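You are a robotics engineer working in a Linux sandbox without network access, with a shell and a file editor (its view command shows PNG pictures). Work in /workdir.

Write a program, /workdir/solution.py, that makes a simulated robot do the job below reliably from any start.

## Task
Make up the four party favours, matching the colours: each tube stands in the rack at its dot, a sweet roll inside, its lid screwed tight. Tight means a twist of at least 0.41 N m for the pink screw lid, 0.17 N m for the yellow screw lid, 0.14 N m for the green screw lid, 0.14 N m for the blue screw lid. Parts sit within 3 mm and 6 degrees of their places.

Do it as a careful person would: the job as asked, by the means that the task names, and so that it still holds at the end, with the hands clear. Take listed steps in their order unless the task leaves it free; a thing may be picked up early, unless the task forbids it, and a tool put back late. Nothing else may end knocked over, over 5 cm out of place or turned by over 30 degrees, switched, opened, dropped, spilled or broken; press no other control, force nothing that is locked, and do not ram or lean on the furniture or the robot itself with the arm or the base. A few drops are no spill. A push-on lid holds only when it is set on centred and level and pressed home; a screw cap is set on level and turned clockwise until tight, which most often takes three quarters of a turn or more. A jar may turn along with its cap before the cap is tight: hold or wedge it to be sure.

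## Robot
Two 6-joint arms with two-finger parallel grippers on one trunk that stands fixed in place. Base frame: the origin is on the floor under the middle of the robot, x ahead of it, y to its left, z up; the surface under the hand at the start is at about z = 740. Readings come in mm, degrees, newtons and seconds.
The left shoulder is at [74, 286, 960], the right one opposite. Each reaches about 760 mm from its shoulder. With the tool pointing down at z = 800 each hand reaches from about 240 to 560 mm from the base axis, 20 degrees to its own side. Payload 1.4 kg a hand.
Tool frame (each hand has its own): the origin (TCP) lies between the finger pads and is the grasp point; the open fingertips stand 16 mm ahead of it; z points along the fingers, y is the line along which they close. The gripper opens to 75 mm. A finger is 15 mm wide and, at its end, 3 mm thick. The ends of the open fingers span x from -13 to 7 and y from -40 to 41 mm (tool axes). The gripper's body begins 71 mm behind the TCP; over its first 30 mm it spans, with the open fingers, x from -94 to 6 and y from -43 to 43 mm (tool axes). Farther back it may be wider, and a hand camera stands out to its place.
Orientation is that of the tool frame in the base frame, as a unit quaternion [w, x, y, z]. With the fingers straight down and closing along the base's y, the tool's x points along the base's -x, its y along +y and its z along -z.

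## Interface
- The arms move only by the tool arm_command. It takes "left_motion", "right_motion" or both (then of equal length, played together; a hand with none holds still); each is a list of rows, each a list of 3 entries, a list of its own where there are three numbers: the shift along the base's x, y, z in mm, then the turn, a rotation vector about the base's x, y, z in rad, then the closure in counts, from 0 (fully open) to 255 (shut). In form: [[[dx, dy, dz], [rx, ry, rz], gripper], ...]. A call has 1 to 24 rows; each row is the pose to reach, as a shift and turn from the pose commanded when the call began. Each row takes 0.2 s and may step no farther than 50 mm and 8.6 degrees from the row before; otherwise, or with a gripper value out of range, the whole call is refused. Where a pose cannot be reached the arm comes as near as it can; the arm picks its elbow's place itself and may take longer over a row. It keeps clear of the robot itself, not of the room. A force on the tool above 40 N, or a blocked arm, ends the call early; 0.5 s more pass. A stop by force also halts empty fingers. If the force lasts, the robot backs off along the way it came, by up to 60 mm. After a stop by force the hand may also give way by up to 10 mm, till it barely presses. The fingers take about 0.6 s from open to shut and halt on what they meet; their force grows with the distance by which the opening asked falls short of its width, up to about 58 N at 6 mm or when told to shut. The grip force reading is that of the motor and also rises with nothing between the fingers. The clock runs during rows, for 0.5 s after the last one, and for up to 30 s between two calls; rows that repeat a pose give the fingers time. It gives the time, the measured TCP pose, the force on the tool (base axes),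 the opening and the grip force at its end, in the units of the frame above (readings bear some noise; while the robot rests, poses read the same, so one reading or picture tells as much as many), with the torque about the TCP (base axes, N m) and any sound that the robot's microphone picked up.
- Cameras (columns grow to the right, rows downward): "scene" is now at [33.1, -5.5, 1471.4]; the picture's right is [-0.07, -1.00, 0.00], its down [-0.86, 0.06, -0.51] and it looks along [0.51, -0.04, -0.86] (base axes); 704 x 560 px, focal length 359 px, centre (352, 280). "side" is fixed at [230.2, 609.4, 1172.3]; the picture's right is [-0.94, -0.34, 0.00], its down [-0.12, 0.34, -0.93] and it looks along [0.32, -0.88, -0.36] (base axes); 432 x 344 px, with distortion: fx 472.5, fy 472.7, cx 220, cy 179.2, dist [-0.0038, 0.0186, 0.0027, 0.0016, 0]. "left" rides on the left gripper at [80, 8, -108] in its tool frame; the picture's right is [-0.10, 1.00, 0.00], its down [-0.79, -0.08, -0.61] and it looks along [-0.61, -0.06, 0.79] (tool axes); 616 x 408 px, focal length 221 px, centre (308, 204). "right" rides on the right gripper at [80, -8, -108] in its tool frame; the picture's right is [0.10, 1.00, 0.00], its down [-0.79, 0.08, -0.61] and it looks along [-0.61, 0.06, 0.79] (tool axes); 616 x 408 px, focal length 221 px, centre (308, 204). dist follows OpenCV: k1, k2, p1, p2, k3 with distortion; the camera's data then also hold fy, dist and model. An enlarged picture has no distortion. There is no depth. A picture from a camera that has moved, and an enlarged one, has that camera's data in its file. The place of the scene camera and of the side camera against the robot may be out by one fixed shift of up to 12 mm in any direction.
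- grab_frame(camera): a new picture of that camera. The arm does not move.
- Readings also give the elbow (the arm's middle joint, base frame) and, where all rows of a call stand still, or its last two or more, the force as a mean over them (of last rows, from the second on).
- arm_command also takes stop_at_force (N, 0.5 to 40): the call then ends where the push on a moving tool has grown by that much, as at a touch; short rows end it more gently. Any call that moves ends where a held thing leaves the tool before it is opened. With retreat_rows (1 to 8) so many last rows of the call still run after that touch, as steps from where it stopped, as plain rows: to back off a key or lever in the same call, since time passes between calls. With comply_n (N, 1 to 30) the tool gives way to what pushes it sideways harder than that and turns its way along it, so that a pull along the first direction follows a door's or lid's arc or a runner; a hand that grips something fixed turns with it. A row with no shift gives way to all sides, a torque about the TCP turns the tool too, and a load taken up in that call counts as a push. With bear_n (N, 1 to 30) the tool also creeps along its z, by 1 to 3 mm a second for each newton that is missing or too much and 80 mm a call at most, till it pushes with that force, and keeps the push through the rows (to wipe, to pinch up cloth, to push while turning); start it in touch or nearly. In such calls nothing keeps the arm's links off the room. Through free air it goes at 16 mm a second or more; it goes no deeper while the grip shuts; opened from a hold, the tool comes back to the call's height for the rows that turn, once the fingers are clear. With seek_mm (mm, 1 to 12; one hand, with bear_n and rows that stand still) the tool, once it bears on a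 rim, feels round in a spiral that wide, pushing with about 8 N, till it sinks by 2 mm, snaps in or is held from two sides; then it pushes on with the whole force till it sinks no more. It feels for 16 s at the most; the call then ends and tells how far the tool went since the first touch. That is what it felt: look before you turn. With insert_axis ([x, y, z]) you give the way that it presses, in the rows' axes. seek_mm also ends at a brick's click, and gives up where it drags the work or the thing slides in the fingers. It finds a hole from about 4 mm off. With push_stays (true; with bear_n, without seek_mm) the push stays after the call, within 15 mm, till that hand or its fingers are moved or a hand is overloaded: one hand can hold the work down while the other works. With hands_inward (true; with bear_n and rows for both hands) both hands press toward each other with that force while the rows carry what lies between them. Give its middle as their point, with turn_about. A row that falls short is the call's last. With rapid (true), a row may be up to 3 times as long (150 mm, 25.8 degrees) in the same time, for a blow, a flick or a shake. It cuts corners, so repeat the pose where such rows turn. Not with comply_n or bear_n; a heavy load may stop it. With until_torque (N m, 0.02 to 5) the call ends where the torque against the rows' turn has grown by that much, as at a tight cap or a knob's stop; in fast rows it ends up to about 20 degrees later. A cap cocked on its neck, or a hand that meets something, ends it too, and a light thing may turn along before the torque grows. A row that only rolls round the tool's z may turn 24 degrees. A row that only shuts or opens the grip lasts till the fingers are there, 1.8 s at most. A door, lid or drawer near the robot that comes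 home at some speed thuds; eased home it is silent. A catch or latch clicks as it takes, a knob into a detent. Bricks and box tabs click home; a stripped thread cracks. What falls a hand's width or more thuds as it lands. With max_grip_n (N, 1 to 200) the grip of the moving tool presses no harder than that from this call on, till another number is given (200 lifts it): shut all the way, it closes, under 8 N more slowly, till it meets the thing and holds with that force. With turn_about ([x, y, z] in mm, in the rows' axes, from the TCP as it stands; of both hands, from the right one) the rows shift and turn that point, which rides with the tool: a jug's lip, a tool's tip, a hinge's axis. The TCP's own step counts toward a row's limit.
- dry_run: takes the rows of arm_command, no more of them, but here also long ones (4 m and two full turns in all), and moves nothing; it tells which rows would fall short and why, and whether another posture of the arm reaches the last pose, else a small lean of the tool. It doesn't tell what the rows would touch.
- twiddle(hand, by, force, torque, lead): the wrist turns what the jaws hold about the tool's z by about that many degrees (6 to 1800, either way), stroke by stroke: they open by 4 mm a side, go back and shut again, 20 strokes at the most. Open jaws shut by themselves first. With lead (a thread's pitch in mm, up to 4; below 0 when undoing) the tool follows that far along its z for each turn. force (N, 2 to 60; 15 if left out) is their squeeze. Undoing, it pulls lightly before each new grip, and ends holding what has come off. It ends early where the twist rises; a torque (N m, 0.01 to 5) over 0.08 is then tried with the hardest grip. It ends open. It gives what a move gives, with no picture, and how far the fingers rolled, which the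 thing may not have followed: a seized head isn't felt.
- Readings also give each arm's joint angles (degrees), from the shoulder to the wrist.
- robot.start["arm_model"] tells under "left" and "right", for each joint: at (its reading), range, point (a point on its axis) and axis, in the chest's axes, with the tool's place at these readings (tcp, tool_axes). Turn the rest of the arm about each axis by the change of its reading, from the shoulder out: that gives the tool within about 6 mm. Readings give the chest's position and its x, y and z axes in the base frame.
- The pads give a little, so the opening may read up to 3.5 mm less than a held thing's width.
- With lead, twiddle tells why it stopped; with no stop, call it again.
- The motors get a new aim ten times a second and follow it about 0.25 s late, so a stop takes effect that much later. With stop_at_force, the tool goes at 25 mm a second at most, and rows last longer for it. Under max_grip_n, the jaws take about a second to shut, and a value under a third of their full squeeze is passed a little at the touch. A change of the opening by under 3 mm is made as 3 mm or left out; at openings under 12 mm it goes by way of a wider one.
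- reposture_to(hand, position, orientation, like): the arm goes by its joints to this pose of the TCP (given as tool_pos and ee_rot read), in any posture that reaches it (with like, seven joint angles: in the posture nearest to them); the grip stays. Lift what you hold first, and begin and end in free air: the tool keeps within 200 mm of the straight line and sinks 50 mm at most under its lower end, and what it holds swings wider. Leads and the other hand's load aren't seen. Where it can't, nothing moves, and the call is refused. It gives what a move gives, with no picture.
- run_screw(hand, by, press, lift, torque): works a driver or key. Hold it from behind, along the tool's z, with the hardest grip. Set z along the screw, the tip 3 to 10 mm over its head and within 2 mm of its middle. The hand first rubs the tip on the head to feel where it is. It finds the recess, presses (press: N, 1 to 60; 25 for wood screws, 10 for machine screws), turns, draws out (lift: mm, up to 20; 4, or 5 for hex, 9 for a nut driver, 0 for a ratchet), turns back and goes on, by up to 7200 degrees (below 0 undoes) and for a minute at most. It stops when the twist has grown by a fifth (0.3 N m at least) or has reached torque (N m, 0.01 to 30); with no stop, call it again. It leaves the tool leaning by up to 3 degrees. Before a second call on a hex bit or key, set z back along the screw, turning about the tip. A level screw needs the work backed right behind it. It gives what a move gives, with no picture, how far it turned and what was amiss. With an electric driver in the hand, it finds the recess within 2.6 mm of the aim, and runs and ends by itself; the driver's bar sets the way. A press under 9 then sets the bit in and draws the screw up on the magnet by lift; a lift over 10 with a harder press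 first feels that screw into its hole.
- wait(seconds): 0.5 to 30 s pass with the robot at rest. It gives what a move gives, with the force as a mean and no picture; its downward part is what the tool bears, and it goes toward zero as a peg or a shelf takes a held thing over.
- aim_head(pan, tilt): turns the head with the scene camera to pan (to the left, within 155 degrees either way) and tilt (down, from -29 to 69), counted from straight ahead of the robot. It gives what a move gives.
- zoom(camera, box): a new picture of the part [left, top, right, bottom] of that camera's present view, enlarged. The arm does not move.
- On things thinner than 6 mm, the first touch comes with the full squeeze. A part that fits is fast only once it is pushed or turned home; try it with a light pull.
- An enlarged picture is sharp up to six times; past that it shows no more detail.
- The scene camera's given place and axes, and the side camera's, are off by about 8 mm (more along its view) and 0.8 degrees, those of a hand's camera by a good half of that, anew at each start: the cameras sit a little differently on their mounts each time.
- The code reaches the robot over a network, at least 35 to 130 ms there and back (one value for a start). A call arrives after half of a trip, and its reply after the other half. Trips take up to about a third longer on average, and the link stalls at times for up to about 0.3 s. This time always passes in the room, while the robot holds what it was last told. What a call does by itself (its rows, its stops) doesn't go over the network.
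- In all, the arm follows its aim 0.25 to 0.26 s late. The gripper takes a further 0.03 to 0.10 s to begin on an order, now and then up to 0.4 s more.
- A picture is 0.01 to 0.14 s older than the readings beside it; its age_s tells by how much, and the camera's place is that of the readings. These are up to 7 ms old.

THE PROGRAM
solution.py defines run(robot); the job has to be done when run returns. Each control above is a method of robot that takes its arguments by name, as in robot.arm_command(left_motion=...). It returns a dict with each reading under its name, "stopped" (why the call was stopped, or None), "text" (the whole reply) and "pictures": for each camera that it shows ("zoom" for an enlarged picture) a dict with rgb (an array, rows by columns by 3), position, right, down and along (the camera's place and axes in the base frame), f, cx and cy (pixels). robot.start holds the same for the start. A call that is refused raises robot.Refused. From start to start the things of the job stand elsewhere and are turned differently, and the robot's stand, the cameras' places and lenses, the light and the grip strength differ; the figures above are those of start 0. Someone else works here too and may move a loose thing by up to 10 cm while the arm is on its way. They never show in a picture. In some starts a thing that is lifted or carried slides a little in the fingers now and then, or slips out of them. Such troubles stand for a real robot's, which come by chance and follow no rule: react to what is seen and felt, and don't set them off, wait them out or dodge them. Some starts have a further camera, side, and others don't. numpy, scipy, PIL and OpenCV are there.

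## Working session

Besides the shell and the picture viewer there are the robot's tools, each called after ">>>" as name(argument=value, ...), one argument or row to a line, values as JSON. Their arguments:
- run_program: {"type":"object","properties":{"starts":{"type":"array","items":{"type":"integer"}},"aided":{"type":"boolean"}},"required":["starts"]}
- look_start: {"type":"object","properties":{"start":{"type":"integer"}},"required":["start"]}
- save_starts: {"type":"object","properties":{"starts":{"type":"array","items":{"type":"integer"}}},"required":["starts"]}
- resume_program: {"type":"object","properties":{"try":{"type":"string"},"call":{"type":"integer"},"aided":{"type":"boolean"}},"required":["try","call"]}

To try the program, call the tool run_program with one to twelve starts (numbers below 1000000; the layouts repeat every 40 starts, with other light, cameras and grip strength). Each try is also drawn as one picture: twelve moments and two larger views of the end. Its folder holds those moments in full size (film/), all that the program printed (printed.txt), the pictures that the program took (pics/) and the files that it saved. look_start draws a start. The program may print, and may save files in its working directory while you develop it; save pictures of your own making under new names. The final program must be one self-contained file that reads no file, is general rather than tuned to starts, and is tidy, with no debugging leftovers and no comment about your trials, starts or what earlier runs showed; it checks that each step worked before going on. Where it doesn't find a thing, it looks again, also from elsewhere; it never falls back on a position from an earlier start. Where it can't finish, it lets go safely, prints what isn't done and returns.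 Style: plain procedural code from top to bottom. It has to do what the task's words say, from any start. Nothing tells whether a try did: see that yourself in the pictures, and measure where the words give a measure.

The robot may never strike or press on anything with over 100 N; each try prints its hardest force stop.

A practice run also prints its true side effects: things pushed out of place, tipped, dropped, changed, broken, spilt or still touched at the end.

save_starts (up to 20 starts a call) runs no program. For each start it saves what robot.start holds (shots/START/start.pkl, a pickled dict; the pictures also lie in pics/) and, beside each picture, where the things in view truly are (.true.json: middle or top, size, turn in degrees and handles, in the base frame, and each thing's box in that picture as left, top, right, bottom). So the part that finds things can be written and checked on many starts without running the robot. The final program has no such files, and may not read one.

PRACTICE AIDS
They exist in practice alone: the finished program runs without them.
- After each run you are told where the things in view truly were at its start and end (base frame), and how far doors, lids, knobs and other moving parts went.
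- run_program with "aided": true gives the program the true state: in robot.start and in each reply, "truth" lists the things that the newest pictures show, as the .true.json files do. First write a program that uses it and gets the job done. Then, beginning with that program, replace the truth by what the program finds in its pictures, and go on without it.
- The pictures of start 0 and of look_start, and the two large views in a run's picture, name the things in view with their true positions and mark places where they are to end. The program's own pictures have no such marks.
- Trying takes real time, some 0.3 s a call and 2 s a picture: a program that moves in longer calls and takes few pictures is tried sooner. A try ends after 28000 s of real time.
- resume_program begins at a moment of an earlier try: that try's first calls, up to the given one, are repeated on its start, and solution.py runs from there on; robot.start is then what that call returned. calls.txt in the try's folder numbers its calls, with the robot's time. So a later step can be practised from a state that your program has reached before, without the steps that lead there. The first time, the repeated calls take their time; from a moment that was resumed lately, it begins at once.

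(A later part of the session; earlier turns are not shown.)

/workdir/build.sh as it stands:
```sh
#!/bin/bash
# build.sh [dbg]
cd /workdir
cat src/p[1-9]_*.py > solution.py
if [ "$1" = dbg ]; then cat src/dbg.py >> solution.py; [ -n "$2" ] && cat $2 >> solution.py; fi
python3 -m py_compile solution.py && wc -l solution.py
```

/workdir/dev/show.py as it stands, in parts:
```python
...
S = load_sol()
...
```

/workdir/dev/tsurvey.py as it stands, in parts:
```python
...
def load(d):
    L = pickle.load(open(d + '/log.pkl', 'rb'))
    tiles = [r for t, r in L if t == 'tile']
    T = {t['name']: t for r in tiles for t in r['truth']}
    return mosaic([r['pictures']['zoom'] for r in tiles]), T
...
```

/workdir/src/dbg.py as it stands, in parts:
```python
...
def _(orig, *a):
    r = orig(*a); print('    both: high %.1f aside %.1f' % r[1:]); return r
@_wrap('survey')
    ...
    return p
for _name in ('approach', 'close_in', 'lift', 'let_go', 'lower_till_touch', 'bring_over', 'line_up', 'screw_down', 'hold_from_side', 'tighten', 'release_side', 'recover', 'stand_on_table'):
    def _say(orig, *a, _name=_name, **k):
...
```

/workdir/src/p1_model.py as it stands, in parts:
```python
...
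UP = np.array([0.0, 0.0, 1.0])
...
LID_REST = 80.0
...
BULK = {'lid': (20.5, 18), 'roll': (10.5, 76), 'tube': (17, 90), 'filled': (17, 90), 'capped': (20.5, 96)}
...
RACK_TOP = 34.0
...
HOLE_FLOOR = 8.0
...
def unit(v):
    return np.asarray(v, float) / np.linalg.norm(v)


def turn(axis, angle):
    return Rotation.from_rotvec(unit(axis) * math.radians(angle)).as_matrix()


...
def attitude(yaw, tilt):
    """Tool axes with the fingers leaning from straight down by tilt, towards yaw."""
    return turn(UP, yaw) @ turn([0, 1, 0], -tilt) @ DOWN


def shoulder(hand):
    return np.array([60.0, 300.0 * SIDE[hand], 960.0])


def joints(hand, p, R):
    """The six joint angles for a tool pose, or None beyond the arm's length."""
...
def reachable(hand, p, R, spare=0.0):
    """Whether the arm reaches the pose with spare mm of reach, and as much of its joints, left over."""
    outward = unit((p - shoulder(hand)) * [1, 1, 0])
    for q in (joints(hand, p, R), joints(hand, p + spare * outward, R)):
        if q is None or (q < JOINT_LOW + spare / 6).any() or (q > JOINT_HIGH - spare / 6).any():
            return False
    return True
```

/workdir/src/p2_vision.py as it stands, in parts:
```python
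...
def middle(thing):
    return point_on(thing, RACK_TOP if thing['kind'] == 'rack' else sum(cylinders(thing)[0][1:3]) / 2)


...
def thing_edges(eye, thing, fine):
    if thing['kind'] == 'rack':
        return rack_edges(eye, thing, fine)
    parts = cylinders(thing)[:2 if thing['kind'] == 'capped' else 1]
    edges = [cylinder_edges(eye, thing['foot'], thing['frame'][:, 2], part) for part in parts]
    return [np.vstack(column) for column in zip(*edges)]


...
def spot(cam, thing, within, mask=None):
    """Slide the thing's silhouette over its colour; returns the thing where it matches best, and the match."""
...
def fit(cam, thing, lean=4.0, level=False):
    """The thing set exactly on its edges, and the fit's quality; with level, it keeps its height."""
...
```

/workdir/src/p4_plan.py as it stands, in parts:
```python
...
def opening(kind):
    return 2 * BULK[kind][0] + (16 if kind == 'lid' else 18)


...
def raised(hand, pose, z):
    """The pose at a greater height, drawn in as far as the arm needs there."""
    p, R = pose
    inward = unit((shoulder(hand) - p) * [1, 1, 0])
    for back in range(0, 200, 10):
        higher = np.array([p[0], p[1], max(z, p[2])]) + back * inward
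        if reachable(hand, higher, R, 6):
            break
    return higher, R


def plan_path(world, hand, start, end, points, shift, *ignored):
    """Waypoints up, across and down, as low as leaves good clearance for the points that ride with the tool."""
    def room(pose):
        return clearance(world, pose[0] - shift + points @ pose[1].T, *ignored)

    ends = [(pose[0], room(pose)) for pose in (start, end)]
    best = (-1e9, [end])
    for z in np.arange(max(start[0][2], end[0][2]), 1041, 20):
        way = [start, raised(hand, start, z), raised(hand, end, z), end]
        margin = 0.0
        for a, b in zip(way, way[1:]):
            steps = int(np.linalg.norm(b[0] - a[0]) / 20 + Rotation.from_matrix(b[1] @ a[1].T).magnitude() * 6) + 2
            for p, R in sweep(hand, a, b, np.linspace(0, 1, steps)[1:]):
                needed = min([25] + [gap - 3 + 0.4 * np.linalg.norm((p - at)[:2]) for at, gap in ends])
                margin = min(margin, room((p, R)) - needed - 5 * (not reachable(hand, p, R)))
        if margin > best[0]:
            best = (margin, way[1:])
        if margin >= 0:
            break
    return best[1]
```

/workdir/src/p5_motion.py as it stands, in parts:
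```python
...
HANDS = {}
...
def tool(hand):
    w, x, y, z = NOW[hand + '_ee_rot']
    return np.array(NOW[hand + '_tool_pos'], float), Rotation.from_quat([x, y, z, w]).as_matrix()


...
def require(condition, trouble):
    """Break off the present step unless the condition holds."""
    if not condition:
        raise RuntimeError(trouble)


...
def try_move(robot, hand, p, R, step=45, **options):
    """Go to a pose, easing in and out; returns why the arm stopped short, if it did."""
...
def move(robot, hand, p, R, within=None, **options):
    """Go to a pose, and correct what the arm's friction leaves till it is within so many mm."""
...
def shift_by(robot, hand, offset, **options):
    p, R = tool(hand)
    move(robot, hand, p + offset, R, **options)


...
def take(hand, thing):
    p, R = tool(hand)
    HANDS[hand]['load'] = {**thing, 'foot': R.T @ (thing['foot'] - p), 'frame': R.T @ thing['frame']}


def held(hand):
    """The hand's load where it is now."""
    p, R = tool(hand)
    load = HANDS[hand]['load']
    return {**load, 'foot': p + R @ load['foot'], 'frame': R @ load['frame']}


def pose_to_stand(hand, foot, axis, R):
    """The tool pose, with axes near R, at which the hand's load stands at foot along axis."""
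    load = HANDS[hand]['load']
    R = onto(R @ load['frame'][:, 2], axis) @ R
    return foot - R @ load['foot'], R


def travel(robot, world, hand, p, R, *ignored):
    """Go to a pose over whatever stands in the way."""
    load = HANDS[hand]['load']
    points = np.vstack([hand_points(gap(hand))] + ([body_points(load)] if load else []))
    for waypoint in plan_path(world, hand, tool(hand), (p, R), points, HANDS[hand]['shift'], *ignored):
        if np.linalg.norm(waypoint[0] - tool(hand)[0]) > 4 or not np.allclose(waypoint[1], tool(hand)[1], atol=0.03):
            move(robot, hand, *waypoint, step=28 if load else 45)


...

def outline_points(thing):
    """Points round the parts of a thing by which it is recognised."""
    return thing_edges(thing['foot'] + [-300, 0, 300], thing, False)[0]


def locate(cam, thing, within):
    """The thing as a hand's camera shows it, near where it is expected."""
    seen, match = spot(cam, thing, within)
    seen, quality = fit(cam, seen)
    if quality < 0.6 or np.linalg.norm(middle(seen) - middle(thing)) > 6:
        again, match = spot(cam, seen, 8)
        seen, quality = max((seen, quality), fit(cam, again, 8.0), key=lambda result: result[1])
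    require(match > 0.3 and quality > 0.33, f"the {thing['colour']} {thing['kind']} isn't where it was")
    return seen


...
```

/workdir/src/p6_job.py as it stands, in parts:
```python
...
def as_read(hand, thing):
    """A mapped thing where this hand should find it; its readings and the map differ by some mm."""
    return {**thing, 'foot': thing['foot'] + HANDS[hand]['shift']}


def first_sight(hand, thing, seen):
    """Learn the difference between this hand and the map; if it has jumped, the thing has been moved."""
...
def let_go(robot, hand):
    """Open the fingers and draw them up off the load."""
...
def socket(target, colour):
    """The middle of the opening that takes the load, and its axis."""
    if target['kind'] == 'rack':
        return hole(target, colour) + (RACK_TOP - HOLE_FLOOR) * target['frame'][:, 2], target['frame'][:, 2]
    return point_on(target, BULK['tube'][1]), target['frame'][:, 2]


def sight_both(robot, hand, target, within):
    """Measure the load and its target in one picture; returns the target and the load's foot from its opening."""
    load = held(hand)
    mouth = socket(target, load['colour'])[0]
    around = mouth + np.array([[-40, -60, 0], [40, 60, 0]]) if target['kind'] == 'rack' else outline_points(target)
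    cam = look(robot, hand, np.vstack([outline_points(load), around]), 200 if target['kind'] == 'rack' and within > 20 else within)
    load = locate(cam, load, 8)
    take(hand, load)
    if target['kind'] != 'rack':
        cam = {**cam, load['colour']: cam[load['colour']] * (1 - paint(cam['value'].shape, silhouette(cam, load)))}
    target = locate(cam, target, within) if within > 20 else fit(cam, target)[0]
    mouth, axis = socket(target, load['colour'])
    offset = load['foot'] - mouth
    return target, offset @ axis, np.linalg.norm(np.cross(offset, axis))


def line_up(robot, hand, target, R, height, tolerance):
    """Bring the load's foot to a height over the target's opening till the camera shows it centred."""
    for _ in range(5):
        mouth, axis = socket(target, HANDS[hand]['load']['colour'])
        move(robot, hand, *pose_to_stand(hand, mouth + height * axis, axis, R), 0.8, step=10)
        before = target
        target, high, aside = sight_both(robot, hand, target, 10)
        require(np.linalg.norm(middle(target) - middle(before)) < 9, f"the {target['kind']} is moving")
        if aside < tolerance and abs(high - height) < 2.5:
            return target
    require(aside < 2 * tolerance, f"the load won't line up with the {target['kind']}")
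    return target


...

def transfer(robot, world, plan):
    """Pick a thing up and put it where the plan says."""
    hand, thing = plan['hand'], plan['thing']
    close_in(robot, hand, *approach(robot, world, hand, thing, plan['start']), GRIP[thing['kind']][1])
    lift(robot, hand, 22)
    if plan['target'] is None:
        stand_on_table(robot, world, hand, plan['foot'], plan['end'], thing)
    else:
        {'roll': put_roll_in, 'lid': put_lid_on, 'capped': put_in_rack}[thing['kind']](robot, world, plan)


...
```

View /workdir/dev/m.png

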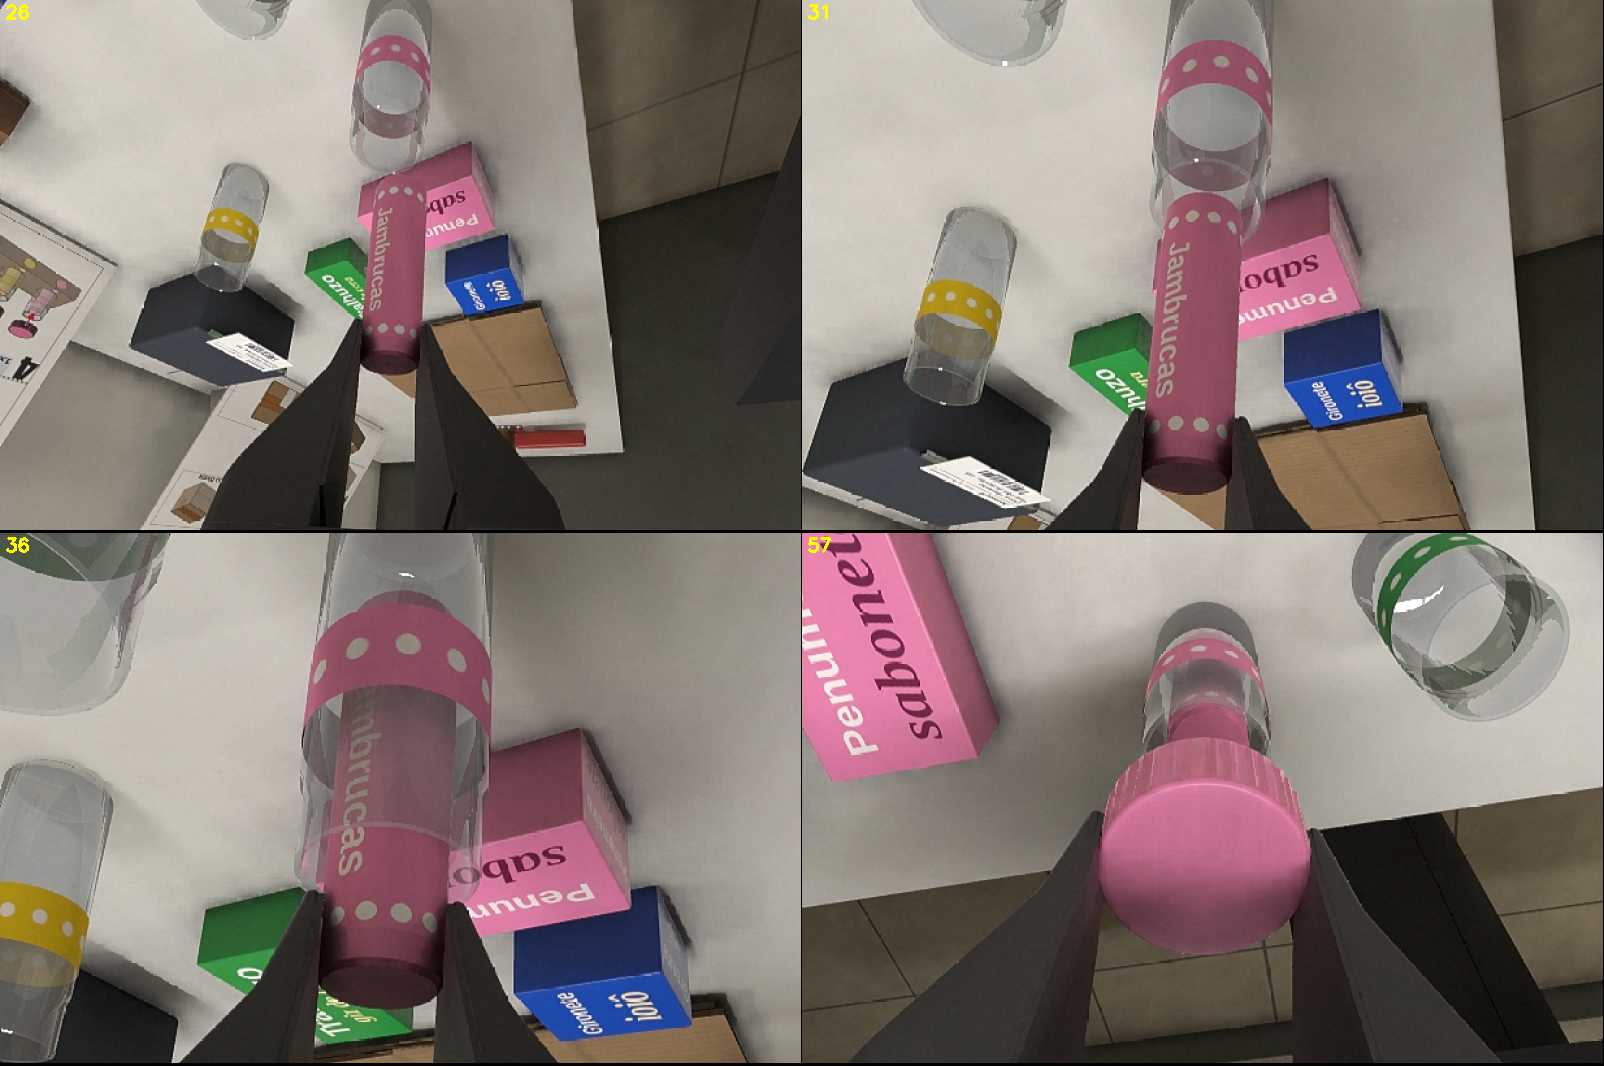

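```bash
cd /workdir && grep -E "#(81|103) " runs/014_start0/log.txt | cut -c100-; python3 - <<'E'
import sys; sys.path.insert(0,'dev')
from show import *
np.set_printoptions(precision=1,suppress=True)
import pickle
st=pickle.load(open('shots/0/start.pkl','rb'))
for j in st['arm_model']['right']['joints'] if 'joints' in st['arm_model']['right'] else [st['arm_model']['right']]: print(j)
for yaw in (-60,-47,160,165):
  print(yaw,S.joints('right',np.array([217.7,-57.8,1020]),S.attitude(yaw,0)), S.joints('right',np.array([321,101,880]),S.attitude(yaw,0)))
E
```

```text
gap 40.3 27.2   right hand out of reach, approached as far as the arm can: row 2 (row 2: joint 4 at its end (1 is at the shoulder); short by 4.0 mm and 3.0 degrees)
0 0.03 gap 53.1 0.0   right hand out of reach, approached as far as the arm can: row 8 (row 8: joint 4 at its end (1 is at the shoulder); short by 22.0 mm and 0.0 degrees)

{'at': [-41.57, 4.2, 0.0, 88.84, 86.66, 90.42, -41.4], 'range': [[-148.0, 173.0], [-88.0, 118.0], [0.0, 0.0], [2.0, 175.0], [-88.0, 88.0], [2.0, 178.0], [-118.0, 118.0]], 'point': [[60.0, -300.0, -40.9], [75.0, -313.3, 0.0], [75.0, -313.3, 0.0], [89.5, -326.1, 263.3], [274.9, -490.6, 310.2], [304.7, -517.0, 236.4], [275.1, -491.1, 200.9]], 'axis': [[0.0, 0.0, 1.0], [0.6636, 0.7481, 0.0], [0.0, 0.0, 0.0], [0.6636, 0.7481, 0.0], [0.6636, 0.7481, 0.0], [-0.7481, 0.6636, -0.0052], [-0.001, -0.0089, -1.0]], 'slides': [False, False, False, False, False, False, False], 'tcp': [231.0, -492.2, 69.9], 'tool_axes': [[-1.0, 0.003, 0.001], [0.003, 1.0, -0.0089], [-0.001, -0.0089, -1.0]]}
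-60 [ 48.6   0.5  95.   84.5  90.  108.6] [ 52.1  45.7  63.4  70.8  90.  112.1]
-47 [48.2  2.6 92.8 84.6 90.  95.2] [51.7 48.6 58.4 73.  90.  98.7]
160 [ 65.7   2.8  92.6  84.6  90.  -94.3] [ 62.2  48.8  58.1  73.2  90.  -97.8]
165 [ 65.6   1.9  93.5  84.6  90.  -99.4] [  62.1   47.6   60.1   72.3   90.  -102.9]
```

```bash
cd /workdir && python3 - <<'E'
def sub(p, a, b, n=1):
    s = open(p).read(); assert s.count(a) >= 1, a; open(p, 'w').write(s.replace(a, b) if n == 0 else s.replace(a, b, n))
sub('src/p4_plan.py', '''    """The pose at a greater height, drawn in as far as the arm needs there."""
    p, R = pose
    inward = unit((shoulder(hand) - p) * [1, 1, 0])
    for back in range(0, 200, 10):
        higher = np.array([p[0], p[1], max(z, p[2])]) + back * inward
        if reachable(hand, higher, R, 6):
            break
    return higher, R
''', '''    """The pose at a greater height, drawn in and leant outward as far as the arm needs there."""
    p, R = pose
    inward = unit((shoulder(hand) - p) * [1, 1, 0])
    for back in range(0, 160, 5):
        higher = (np.array([p[0], p[1], max(z, p[2])]) + back * inward, turn(np.cross(UP, inward), back / 5) @ R)
        if z <= p[2] or reachable(hand, *higher, 6):
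            break
    return higher
''')
sub('src/p4_plan.py', "np.arange(max(start[0][2], end[0][2]), 1041, 20)", "np.arange(min(start[0][2], end[0][2]), 1041, 20)")
sub('src/p5_motion.py', '''def outline_points(thing):
    """Points round the parts of a thing by which it is recognised."""
    return thing_edges(thing['foot'] + [-300, 0, 300], thing, False)[0]


''', '')
sub('src/p5_motion.py', 'outline_points', 'body_points', 0)
sub('src/p6_job.py', 'outline_points', 'body_points', 0)
sub('src/p5_motion.py', '''    seen, match = spot(cam, thing, within)
    seen, quality = fit(cam, seen)
    if quality < 0.6 or np.linalg.norm(middle(seen) - middle(thing)) > 6:
        again, match = spot(cam, seen, 8)
        seen, quality = max((seen, quality), fit(cam, again, 8.0), key=lambda result: result[1])
''', '''    lean = 0.1 if thing['kind'] == 'lid' else 4.0
    seen, match = spot(cam, thing, within)
    seen, quality = fit(cam, seen, lean)
    if quality < 0.6 or np.linalg.norm(middle(seen) - middle(thing)) > 6:
        again, match = spot(cam, seen, 8)
        seen, quality = max((seen, quality), fit(cam, again, lean), key=lambda result: result[1])
''')
s = open('src/p6_job.py').read()
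a, b = s.index('def line_up('), s.index('def transfer(')
s = s[:a] + '''def line_up(robot, hand, target, R, height, tolerance, nudge=0.0):
    """Bring the load's foot to a height over the target's opening till the camera shows it centred."""
    colour = HANDS[hand]['load']['colour']
    for _ in range(6):
        mouth, axis = socket(target, colour)
        aim = height * axis + nudge * unit(np.cross(R[:, 1], axis))
        move(robot, hand, *pose_to_stand(hand, mouth + aim, axis, R), 1.0, step=10)
        before, target = target, sight_both(robot, hand, target, 10)
        require(np.linalg.norm(middle(target) - middle(before)) < 9, f"the {target['kind']} is moving")
        miss = (held(hand)['foot'] - socket(target, colour)[0] - aim) @ target['frame']
        if math.hypot(*miss[:2]) < tolerance and abs(miss[2]) < 2:
            break
    require(math.hypot(*miss[:2]) < tolerance + 1.5, f"the load won't line up with the {target['kind']}")
    return target


def bring_over(robot, world, plan):
    """Carry the load over its target, sight that and come nearer."""
    hand, target = plan['hand'], plan['target']
    mouth = socket(as_read(hand, target), plan['thing']['colour'])[0]
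    travel(robot, world, hand, *pose_to_stand(hand, mouth + 28 * UP, UP, plan['end']), plan['thing'])
    seen = sight_both(robot, hand, as_read(hand, target), 40)
    first_sight(hand, target, seen)
    if plan['thing']['kind'] == 'lid':
        take(hand, {**held(hand), 'frame': seen['frame']})
    return line_up(robot, hand, seen, plan['end'], 10, 2.5)


def sink(robot, hand, target, R, depth):
    """Lower the load's foot so far past the target's opening; returns the target and the depth seen."""
    mouth, axis = socket(target, HANDS[hand]['load']['colour'])
    p, R = tool(hand)
    stopped = try_move(robot, hand, p - ((held(hand)['foot'] - mouth) @ axis + depth) * axis, R, 3)
    require(not stopped, f'the {hand} hand was stopped: {stopped}')
    target = sight_both(robot, hand, target, 10)
    mouth, axis = socket(target, HANDS[hand]['load']['colour'])
    return target, (mouth - held(hand)['foot']) @ axis


def engage(robot, hand, target, R):
    """Start the load on or in its target; where it catches on the rim, lift it and try beside that."""
    for nudge in (0, 0, 1.2, -1.2, 2.2, -2.2):
        target = line_up(robot, hand, target, R, 3, 0.8, nudge)
        target, depth = sink(robot, hand, target, R, 6.5)
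        if depth > 3.5:
            return target
        shift_by(robot, hand, (depth + 6) * UP)
        target = sight_both(robot, hand, target, 10)
    require(False, f"the load catches on the {target['kind']}")


def put_roll_in(robot, hand, tube, R):
    load = HANDS[hand]['load']
    tips = min((np.array([x, 0, 16]) - load['foot']) @ load['frame'][:, 2] for x in (-6, 8))
    line_up(robot, hand, tube, R, 3.5 - tips, 1.0)


def put_lid_on(robot, hand, tube, R):
    sink(robot, hand, engage(robot, hand, tube, R), R, BULK['tube'][1] - LID_REST)


def put_in_rack(robot, hand, rack, R):
    sink(robot, hand, engage(robot, hand, rack, R), R, RACK_TOP - HOLE_FLOOR)


''' + s[b:]
s = s.replace('''        {'roll': put_roll_in, 'lid': put_lid_on, 'capped': put_in_rack}[thing['kind']](robot, world, plan)
''', '''        put = {'roll': put_roll_in, 'lid': put_lid_on, 'capped': put_in_rack}[thing['kind']]
        put(robot, hand, bring_over(robot, world, plan), plan['end'])
        let_go(robot, hand)
''')
s = s.replace('''    target = locate(cam, target, within) if within > 20 else fit(cam, target)[0]
    mouth, axis = socket(target, load['colour'])
    offset = load['foot'] - mouth
    return target, offset @ axis, np.linalg.norm(np.cross(offset, axis))
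''', '''    return locate(cam, target, within) if within > 20 or target['kind'] != 'rack' else fit(cam, target)[0]
''').replace("; returns the target and the load's foot from its opening.", "; returns the target.")
open('src/p6_job.py', 'w').write(s)
sub('src/dbg.py', "r = orig(*a); print('    both: high %.1f aside %.1f' % r[1:]); return r", "r = orig(*a); print('    both:', (held(a[1])['foot'] - socket(r, held(a[1])['colour'])[0]) @ r['frame']); return r")
sub('src/dbg.py', "'line_up',", "'line_up', 'sink',")
E
mkdir -p bak; ./build.sh dbg
```

```text
1299 solution.py
```

>>> run_program(
  starts=[0,2,6],
  aided=true,
)

```text
start 0: the program ran to its end; ended at 1484 s after 1044 calls; force stops 0; side effects: none; picture: runs/015_start0/film.png
truly, at the start (base frame, mm): brown favour rack middle [595.0, -96.0, 757.0], turned 91.0 degrees; pink banded tube middle [327.0, 106.0, 785.0], turned 101.0 degrees; pink sweet roll middle [605.0, -267.0, 778.0], turned 60.0 degrees; yellow banded tube middle [477.0, 143.0, 785.0], turned 129.0 degrees; yellow sweet roll middle [310.0, -232.0, 778.0], turned 10.0 degrees; green banded tube middle [342.0, 38.0, 785.0], turned 70.0 degrees; green sweet roll middle [514.0, -242.0, 778.0], turned 5.0 degrees; blue banded tube middle [459.0, -10.0, 785.0], turned 56.0 degrees; blue sweet roll middle [460.0, -240.0, 778.0], turned 9.0 degrees; pink screw lid middle [478.0, -166.0, 749.0], turned -42.0 degrees; yellow screw lid middle [404.0, -166.0, 749.0], turned -87.0 degrees; green screw lid middle [400.0, -228.0, 749.0], turned 175.0 degrees; blue screw lid middle [352.0, -48.0, 749.0], turned -69.0 degrees; pink soap box middle [358.0, 210.0, 756.0], turned -90.0 degrees; blue yo-yo box middle [343.0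, 305.0, 758.0], turned -90.0 degrees; green crayon box middle [463.0, 275.0, 753.0], turned -90.0 degrees
truly, at the end (base frame, mm): brown favour rack middle [595.0, -96.0, 757.0], turned 91.0 degrees; pink banded tube middle [597.0, -194.0, 793.0], turned -141.0 degrees; pink sweet roll middle [597.0, -192.0, 790.0], turned -11.0 degrees; yellow banded tube middle [477.0, 143.0, 785.0], turned 129.0 degrees; yellow sweet roll middle [310.0, -232.0, 778.0], turned 10.0 degrees; green banded tube middle [342.0, 38.0, 785.0], turned 70.0 degrees; green sweet roll middle [343.0, 40.0, 782.0], turned -166.0 degrees; blue banded tube middle [470.0, -50.0, 785.0], turned -148.0 degrees; blue sweet roll middle [472.0, -48.0, 782.0], turned -154.0 degrees; pink screw lid middle [597.0, -194.0, 832.0], turned -49.0 degrees; yellow screw lid middle [404.0, -166.0, 749.0], turned -87.0 degrees; green screw lid middle [401.0, -265.0, 749.0], turned 59.0 degrees; blue screw lid middle [470.0, -50.0, 824.0], turned -45.0 degrees; brown shipping box back bottom flap middle [347.0, 485.0, 751.0], turned to 0.0 degrees (shut 90.0, open 0.0); brown shipping box right bottom flap middle [351.0, 455.0, 744.0], turned to -0.0 degrees (shut 90.0, open 0.0); blue yo-yo box middle [343.0, 305.0, 758.0], turned -90.0 degrees
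truly, parts that move: brown shipping box back bottom flap turns from 90 (shut) to 0 (open) degrees: 0 at the start, 0 to 0 on the way, 0 at the end; brown shipping box right bottom flap turns from 90 (shut) to 0 (open) degrees: -0 at the start, -0 to -0 on the way, -0 at the end
troubles: ["#33 the pink tube isn't where it was", '#60 it slipped out of the fingers', "#83 the pink tube isn't where it was", '#109 the right hand fell short', '#123 the right hand fell short', '#137 the right hand fell short', "#159 the green roll isn't where it was", "#202 the green roll isn't where it was", '#226 it slipped out of the fingers', "#291 the blue filled isn't where it was", "#324 the blue filled isn't where it was", "#357 the blue filled isn't where it was", '#443 the blue capped is moving', "#527 the brown rack isn't where it was", "#551 the brown rack isn't where it was", '#743 the right hand fell short', '#757 the right hand fell short', '#771 the right hand fell short', "#793 the green roll isn't where it was", "#856 the green filled isn't where it was", "#883 the green filled isn't where it was", "#908 the brown rack isn't where it was", "#932 the brown rack isn't where it was", "#957 the brown rack isn't where it was", "#985 the green filled isn't where it was", "#1013 the green filled isn't where it was", "#1041 the green filled isn't where it was", '#1044 the right hand was stopped: stopped in row 5 (right hand): the held thing left the tool; the commanded pose is now the measured one'] real 1424 s
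RuntimeError: the right hand was stopped: stopped in row 5 (right hand): the held thing left the tool; the commanded pose is now the measured one

start 2: the program ran to its end; ended at 2585 s after 1998 calls; force stops 0; side effects: none; picture: runs/015_start2/film.png
truly, at the start (base frame, mm): brown favour rack middle [626.0, 9.0, 757.0], turned -87.0 degrees; pink banded tube middle [407.0, 84.0, 785.0], turned 22.0 degrees; pink sweet roll middle [429.0, -165.0, 778.0], turned 171.0 degrees; yellow banded tube middle [609.0, 235.0, 785.0], turned 101.0 degrees; yellow sweet roll middle [365.0, -176.0, 778.0], turned 23.0 degrees; green banded tube middle [518.0, 164.0, 785.0], turned 109.0 degrees; green sweet roll middle [426.0, -33.0, 778.0], turned 141.0 degrees; blue banded tube middle [483.0, 92.0, 785.0], turned -85.0 degrees; blue sweet roll middle [328.0, -118.0, 778.0], turned -165.0 degrees; pink screw lid middle [546.0, 5.0, 749.0], turned -1.0 degrees; yellow screw lid middle [478.0, -33.0, 749.0], turned -88.0 degrees; green screw lid middle [353.0, -46.0, 749.0], turned 118.0 degrees; blue screw lid middle [419.0, 155.0, 749.0], turned -88.0 degrees; pink soap box middle [408.0, 310.0, 756.0], turned -90.0 degrees; blue yo-yo box middle [393.0, 405.0, 758.0], turned -90.0 degrees; yellow ribbon spool middle [500.0, -592.0, 771.0], turned 176.0 degrees
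truly, at the end (base frame, mm): brown favour rack middle [628.0, 8.0, 757.0], turned -88.0 degrees; pink banded tube middle [625.0, 108.0, 793.0], turned -106.0 degrees; pink sweet roll middle [624.0, 110.0, 790.0], turned 68.0 degrees; yellow banded tube middle [439.0, -125.0, 785.0], turned 65.0 degrees; yellow sweet roll middle [436.0, -127.0, 782.0], turned 22.0 degrees; green banded tube middle [375.0, -184.0, 785.0], turned 68.0 degrees; green sweet roll middle [420.0, -42.0, 778.0], turned -158.0 degrees; blue banded tube middle [493.0, 208.0, 785.0], turned -75.0 degrees; blue sweet roll middle [495.0, 206.0, 782.0], turned -117.0 degrees; pink screw lid middle [625.0, 108.0, 832.0], turned 55.0 degrees; yellow screw lid middle [510.0, -96.0, 749.0], turned -96.0 degrees; green screw lid middle [353.0, -46.0, 749.0], turned 118.0 degrees; blue screw lid middle [420.0, 153.0, 749.0], turned 18.0 degrees; blue yo-yo box middle [393.0, 405.0, 758.0], turned -90.0 degrees; pink soap box middle [408.0, 310.0, 756.0], turned -90.0 degrees; brown shipping box right bottom flap middle [401.0, 555.0, 744.0], turned to -0.0 degrees (shut 90.0, open 0.0)
truly, parts that move: brown shipping box right bottom flap turns from 90 (shut) to 0 (open) degrees: -0 at the start, -0 to -0 on the way, -0 at the end
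troubles: ["#15 the pink roll isn't where the map has it", "#240 the load won't line up with the rack", "#296 the load won't line up with the rack", "#391 the yellow filled isn't where it was", "#431 the yellow filled isn't where it was", "#471 the yellow filled isn't where it was", "#543 the green roll isn't where it was", "#579 the green roll isn't where it was", "#620 the green roll isn't where it was", "#683 the blue roll isn't where it was", "#726 the blue roll isn't where it was", "#767 the blue roll isn't where it was", "#826 the load won't line up with the rack", "#883 the load won't line up with the rack", '#1055 the load catches on the rack', "#1091 the yellow filled isn't where it was", "#1110 the yellow lid isn't where the map has it", "#1131 the yellow filled isn't where it was", "#1167 the green roll isn't where it was", "#1211 the green roll isn't where it was", "#1255 the green roll isn't where it was", "#1297 the blue roll isn't where it was", "#1344 the blue roll isn't where it was", "#1382 the blue roll isn't where it was", "#1440 the load won't line up with the rack", "#1498 the load won't line up with the rack", "#1631 the yellow filled isn't where it was", "#1662 the yellow filled isn't where it was", "#1702 the yellow filled isn't where it was", "#1745 the green roll isn't where it was", "#1788 the green roll isn't where it was", "#1830 the green roll isn't where it was", "#1866 the blue roll isn't where it was", "#1908 the blue roll isn't where it was", "#1982 the blue filled isn't where it was"] real 2651 s
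Not finished: yellow, green, blue

start 6: the program ran to its end; ended at 420 s after 321 calls; force stops 0; side effects: favour tube green is still touched; sweet roll green is still touched; picture: runs/015_start6/film.png
truly, at the start (base frame, mm): brown favour rack middle [665.0, -114.0, 757.0], turned -73.0 degrees; pink banded tube middle [386.0, 2.0, 785.0], turned -10.0 degrees; pink sweet roll middle [530.0, -237.0, 778.0], turned -15.0 degrees; yellow banded tube middle [532.0, 134.0, 785.0], turned 16.0 degrees; yellow sweet roll middle [379.0, -250.0, 778.0], turned 161.0 degrees; green banded tube middle [411.0, 115.0, 785.0], turned -50.0 degrees; green sweet roll middle [546.0, -69.0, 778.0], turned -146.0 degrees; blue banded tube middle [553.0, 76.0, 785.0], turned -98.0 degrees; blue sweet roll middle [515.0, -304.0, 778.0], turned 64.0 degrees; pink screw lid middle [493.0, -177.0, 749.0], turned -79.0 degrees; yellow screw lid middle [479.0, -33.0, 749.0], turned 151.0 degrees; green screw lid middle [458.0, -271.0, 749.0], turned -114.0 degrees; blue screw lid middle [418.0, -153.0, 749.0], turned 24.0 degrees; brown shipping box back bottom flap middle [447.0, 485.0, 751.0], turned to 0.0 degrees (shut 90.0, open 0.0); blue yo-yo box middle [443.0, 305.0, 758.0], turned -90.0 degrees; brown shipping box back wall middle [533.0, 485.0, 751.0], turned to 178.0 degrees (shut 90.0, open 0.0)
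truly, at the end (base frame, mm): brown favour rack middle [665.0, -114.0, 757.0], turned -73.0 degrees; pink banded tube middle [387.0, 3.0, 785.0], turned -10.0 degrees; pink sweet roll middle [387.0, 4.0, 782.0], turned 31.0 degrees; yellow banded tube middle [414.0, -67.0, 785.0], turned 2.0 degrees; yellow sweet roll middle [386.0, -239.0, 778.0], turned 162.0 degrees; green banded tube middle [407.0, 110.0, 786.0], turned -50.0 degrees; green sweet roll middle [407.0, 108.0, 808.0], turned -126.0 degrees; blue banded tube middle [553.0, 76.0, 785.0], turned -98.0 degrees; blue sweet roll middle [515.0, -304.0, 778.0], turned 64.0 degrees; pink screw lid middle [419.0, -217.0, 749.0], turned 77.0 degrees; yellow screw lid middle [479.0, -33.0, 749.0], turned 151.0 degrees; green screw lid middle [458.0, -271.0, 749.0], turned -114.0 degrees; blue screw lid middle [418.0, -153.0, 749.0], turned 24.0 degrees; pink soap box middle [458.0, 210.0, 756.0], turned -90.0 degrees; blue yo-yo box middle [443.0, 305.0, 758.0], turned -90.0 degrees; green crayon box middle [563.0, 275.0, 753.0], turned -90.0 degrees
truly, parts that move: brown shipping box back bottom flap turns from 90 (shut) to 0 (open) degrees: 0 at the start, 0 to 0 on the way, 0 at the end; brown shipping box back wall turns from 90 (shut) to 0 (open) degrees: 178 at the start, 178 to 178 on the way, 178 at the end; brown shipping box right bottom flap turns from 90 (shut) to 0 (open) degrees: -0 at the start, -0 to -0 on the way, -0 at the end
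troubles: ["#42 the pink lid isn't where it was", "#65 the pink filled isn't where it was", "#102 the pink filled isn't where it was", "#175 the yellow roll isn't where it was", "#211 the yellow roll isn't where it was", "#260 the yellow roll isn't where it was", '#283 it slipped out of the fingers', "#320 the green roll isn't where it was", '#321 the right hand fell short'] real 384 s
RuntimeError: the right hand fell short
```

```bash
cd /workdir; python3 dev/show.py 015_start0 4 0.7 33 83 159 202 291 443 527 856; grep -B3 -E "TROUBLE #(33|83|159|202|291|443|527|856) " runs/015_start0/log.txt | grep -E "fit|TROUBLE" | cut -c1-200
```

```text
    fit #33 pink roll m0.60 q0.50 [329.2 102.6 778.2] moved [0.  0.1 1.1] lean [-0.5 -1.2]  lid [478, -166, 749] y-42 t0 | roll [329, 107, 812] y120 t3 | tube [327, 106, 785] y101 t1
    fit #33 pink tube m0.30 q0.54 [328.1 104.  741.8] moved [ 0.1  0.7 -0.4] lean [0.5 0.5]  lid [478, -166, 749] y-42 t0 | roll [329, 107, 812] y120 t3 | tube [327, 106, 785] y101 t1
    fit #33 pink tube m0.30 q0.54 [328.1 104.  741.8] moved [-0. -0.  0.] lean [0.5 0.5]  lid [478, -166, 749] y-42 t0 | roll [329, 107, 812] y120 t3 | tube [327, 106, 785] y101 t1
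TROUBLE #33 the pink tube isn't where it was
    fit #83 pink roll m0.60 q0.49 [330.  101.5 778.9] moved [0.  0.2 1. ] lean [-0.9 -2. ]  lid [478, -166, 749] y-42 t0 | roll [330, 106, 813] y175 t2 | tube [327, 106, 785] y101 t1
    fit #83 pink tube m0.30 q0.51 [328.2 103.4 741.6] moved [0.3 0.7 0.1] lean [0.5 0.4]  lid [478, -166, 749] y-42 t0 | roll [330, 106, 813] y175 t2 | tube [327, 106, 785] y101 t1
    fit #83 pink tube m0.29 q0.51 [328.2 103.4 741.6] moved [-0. -0.  0.] lean [0.5 0.4]  lid [478, -166, 749] y-42 t0 | roll [330, 106, 813] y175 t2 | tube [327, 106, 785] y101 t1
TROUBLE #83 the pink tube isn't where it was
    fit #159 green roll m0.56 q0.32 [341.   33.7 777.5] moved [1.4 0.4 0.3] lean [3.1 1.8]  lid [400, -228, 749] y175 t0 | roll [343, 39, 813] y41 t1 | tube [342, 38, 785] y70 t0
    fit #159 green roll m0.57 q0.30 [341.   33.7 777.5] moved [0.4 0.6 0.7] lean [3.1 1.8]  lid [400, -228, 749] y175 t0 | roll [343, 39, 813] y41 t1 | tube [342, 38, 785] y70 t0
TROUBLE #159 the green roll isn't where it was
    fit #202 green roll m0.56 q0.33 [342.   35.5 776.2] moved [0.5 0.7 0.8] lean [ 0.8 -1.1]  lid [400, -228, 749] y175 t0 | roll [342, 38, 811] y89 t0 | tube [342, 38, 785] y70 t0
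    fit #202 green roll m0.55 q0.32 [341.9  35.5 776.2] moved [0.4 0.5 0.8] lean [ 0.9 -1.1]  lid [400, -228, 749] y175 t0 | roll [342, 38, 811] y89 t0 | tube [342, 38, 785] y70 t0
TROUBLE #202 the green roll isn't where it was
    fit #291 blue lid m0.91 q0.63 [436.4  53.6 841.7] moved [ 0.7 -0.7 -0.7] lean [-1.7  2.3]  lid [436, 57, 849] y-57 t0 | roll [436, 59, 782] y45 t0 | tube [437, 59, 785] y56 t0
    fit #291 blue filled m0.27 q0.77 [438.2  51.9 743. ] moved [-0.3  0.2  1.7] lean [-1.1  2.3]  lid [436, 57, 849] y-57 t0 | roll [436, 59, 782] y45 t0 | tube [437, 59, 785] y56 t0
TROUBLE #291 the blue filled isn't where it was
    fit #443 blue capped m0.84 q0.79 [440.6 -63.2 740.7] moved [-1.5 -0.1 -0.9] lean [ 1.8 -0.9] lid 78.5 lid [444, -66, 828] y150 t0 | roll [443, -67, 782] y27 t0 | tube [444, -66, 785] y31 t0
    fit #443 blue capped m0.89 q0.78 [440.6 -63.2 740.6] moved [-0.   0.  -0.1] lean [ 1.8 -0.9] lid 78.6 lid [444, -66, 828] y150 t0 | roll [443, -67, 782] y27 t0 | tube [444, -66, 785] y31 t0
TROUBLE #443 the blue capped is moving
    fit #527 blue capped m0.67 q0.69 [594.9   0.  802.7] moved [-0.4 -0.1  0.5] lean [-1.1 -0.4] lid 75.8 lid [592, 3, 887] y4 t1 | roll [591, 6, 844] y-104 t1 | tube [592, 4, 847] y-100 t1
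    fit #527 brown rack m0.03 q0.66 [ 601.2 -101.6  741.5] moved [ 2.8  0.1 -2.4] lean [0.3 1.5]  
TROUBLE #527 the brown rack isn't where it was
    fit #856 green lid m0.91 q0.59 [340.2  35.9 844. ] moved [-0.2 -0.1  0.3] lean [ 1.  -0.4]  lid [341, 39, 849] y115 t2 | roll [343, 40, 782] y-166 t0 | tube [342, 38, 785] y70 t0
    fit #856 green lid m0.91 q0.59 [340.2  35.9 844. ] moved [-0.  0.  0.] lean [ 1.  -0.4]  lid [341, 39, 849] y115 t2 | roll [343, 40, 782] y-166 t0 | tube [342, 38, 785] y70 t0
    fit #856 green filled m0.19 q0.80 [339.3  36.1 743.7] moved [ 0.4 -0.1  0.3] lean [ 1.2 -0.4]  lid [341, 39, 849] y115 t2 | roll [343, 40, 782] y-166 t0 | tube [342, 38, 785] y70 t0
TROUBLE #856 the green filled isn't where it was
```

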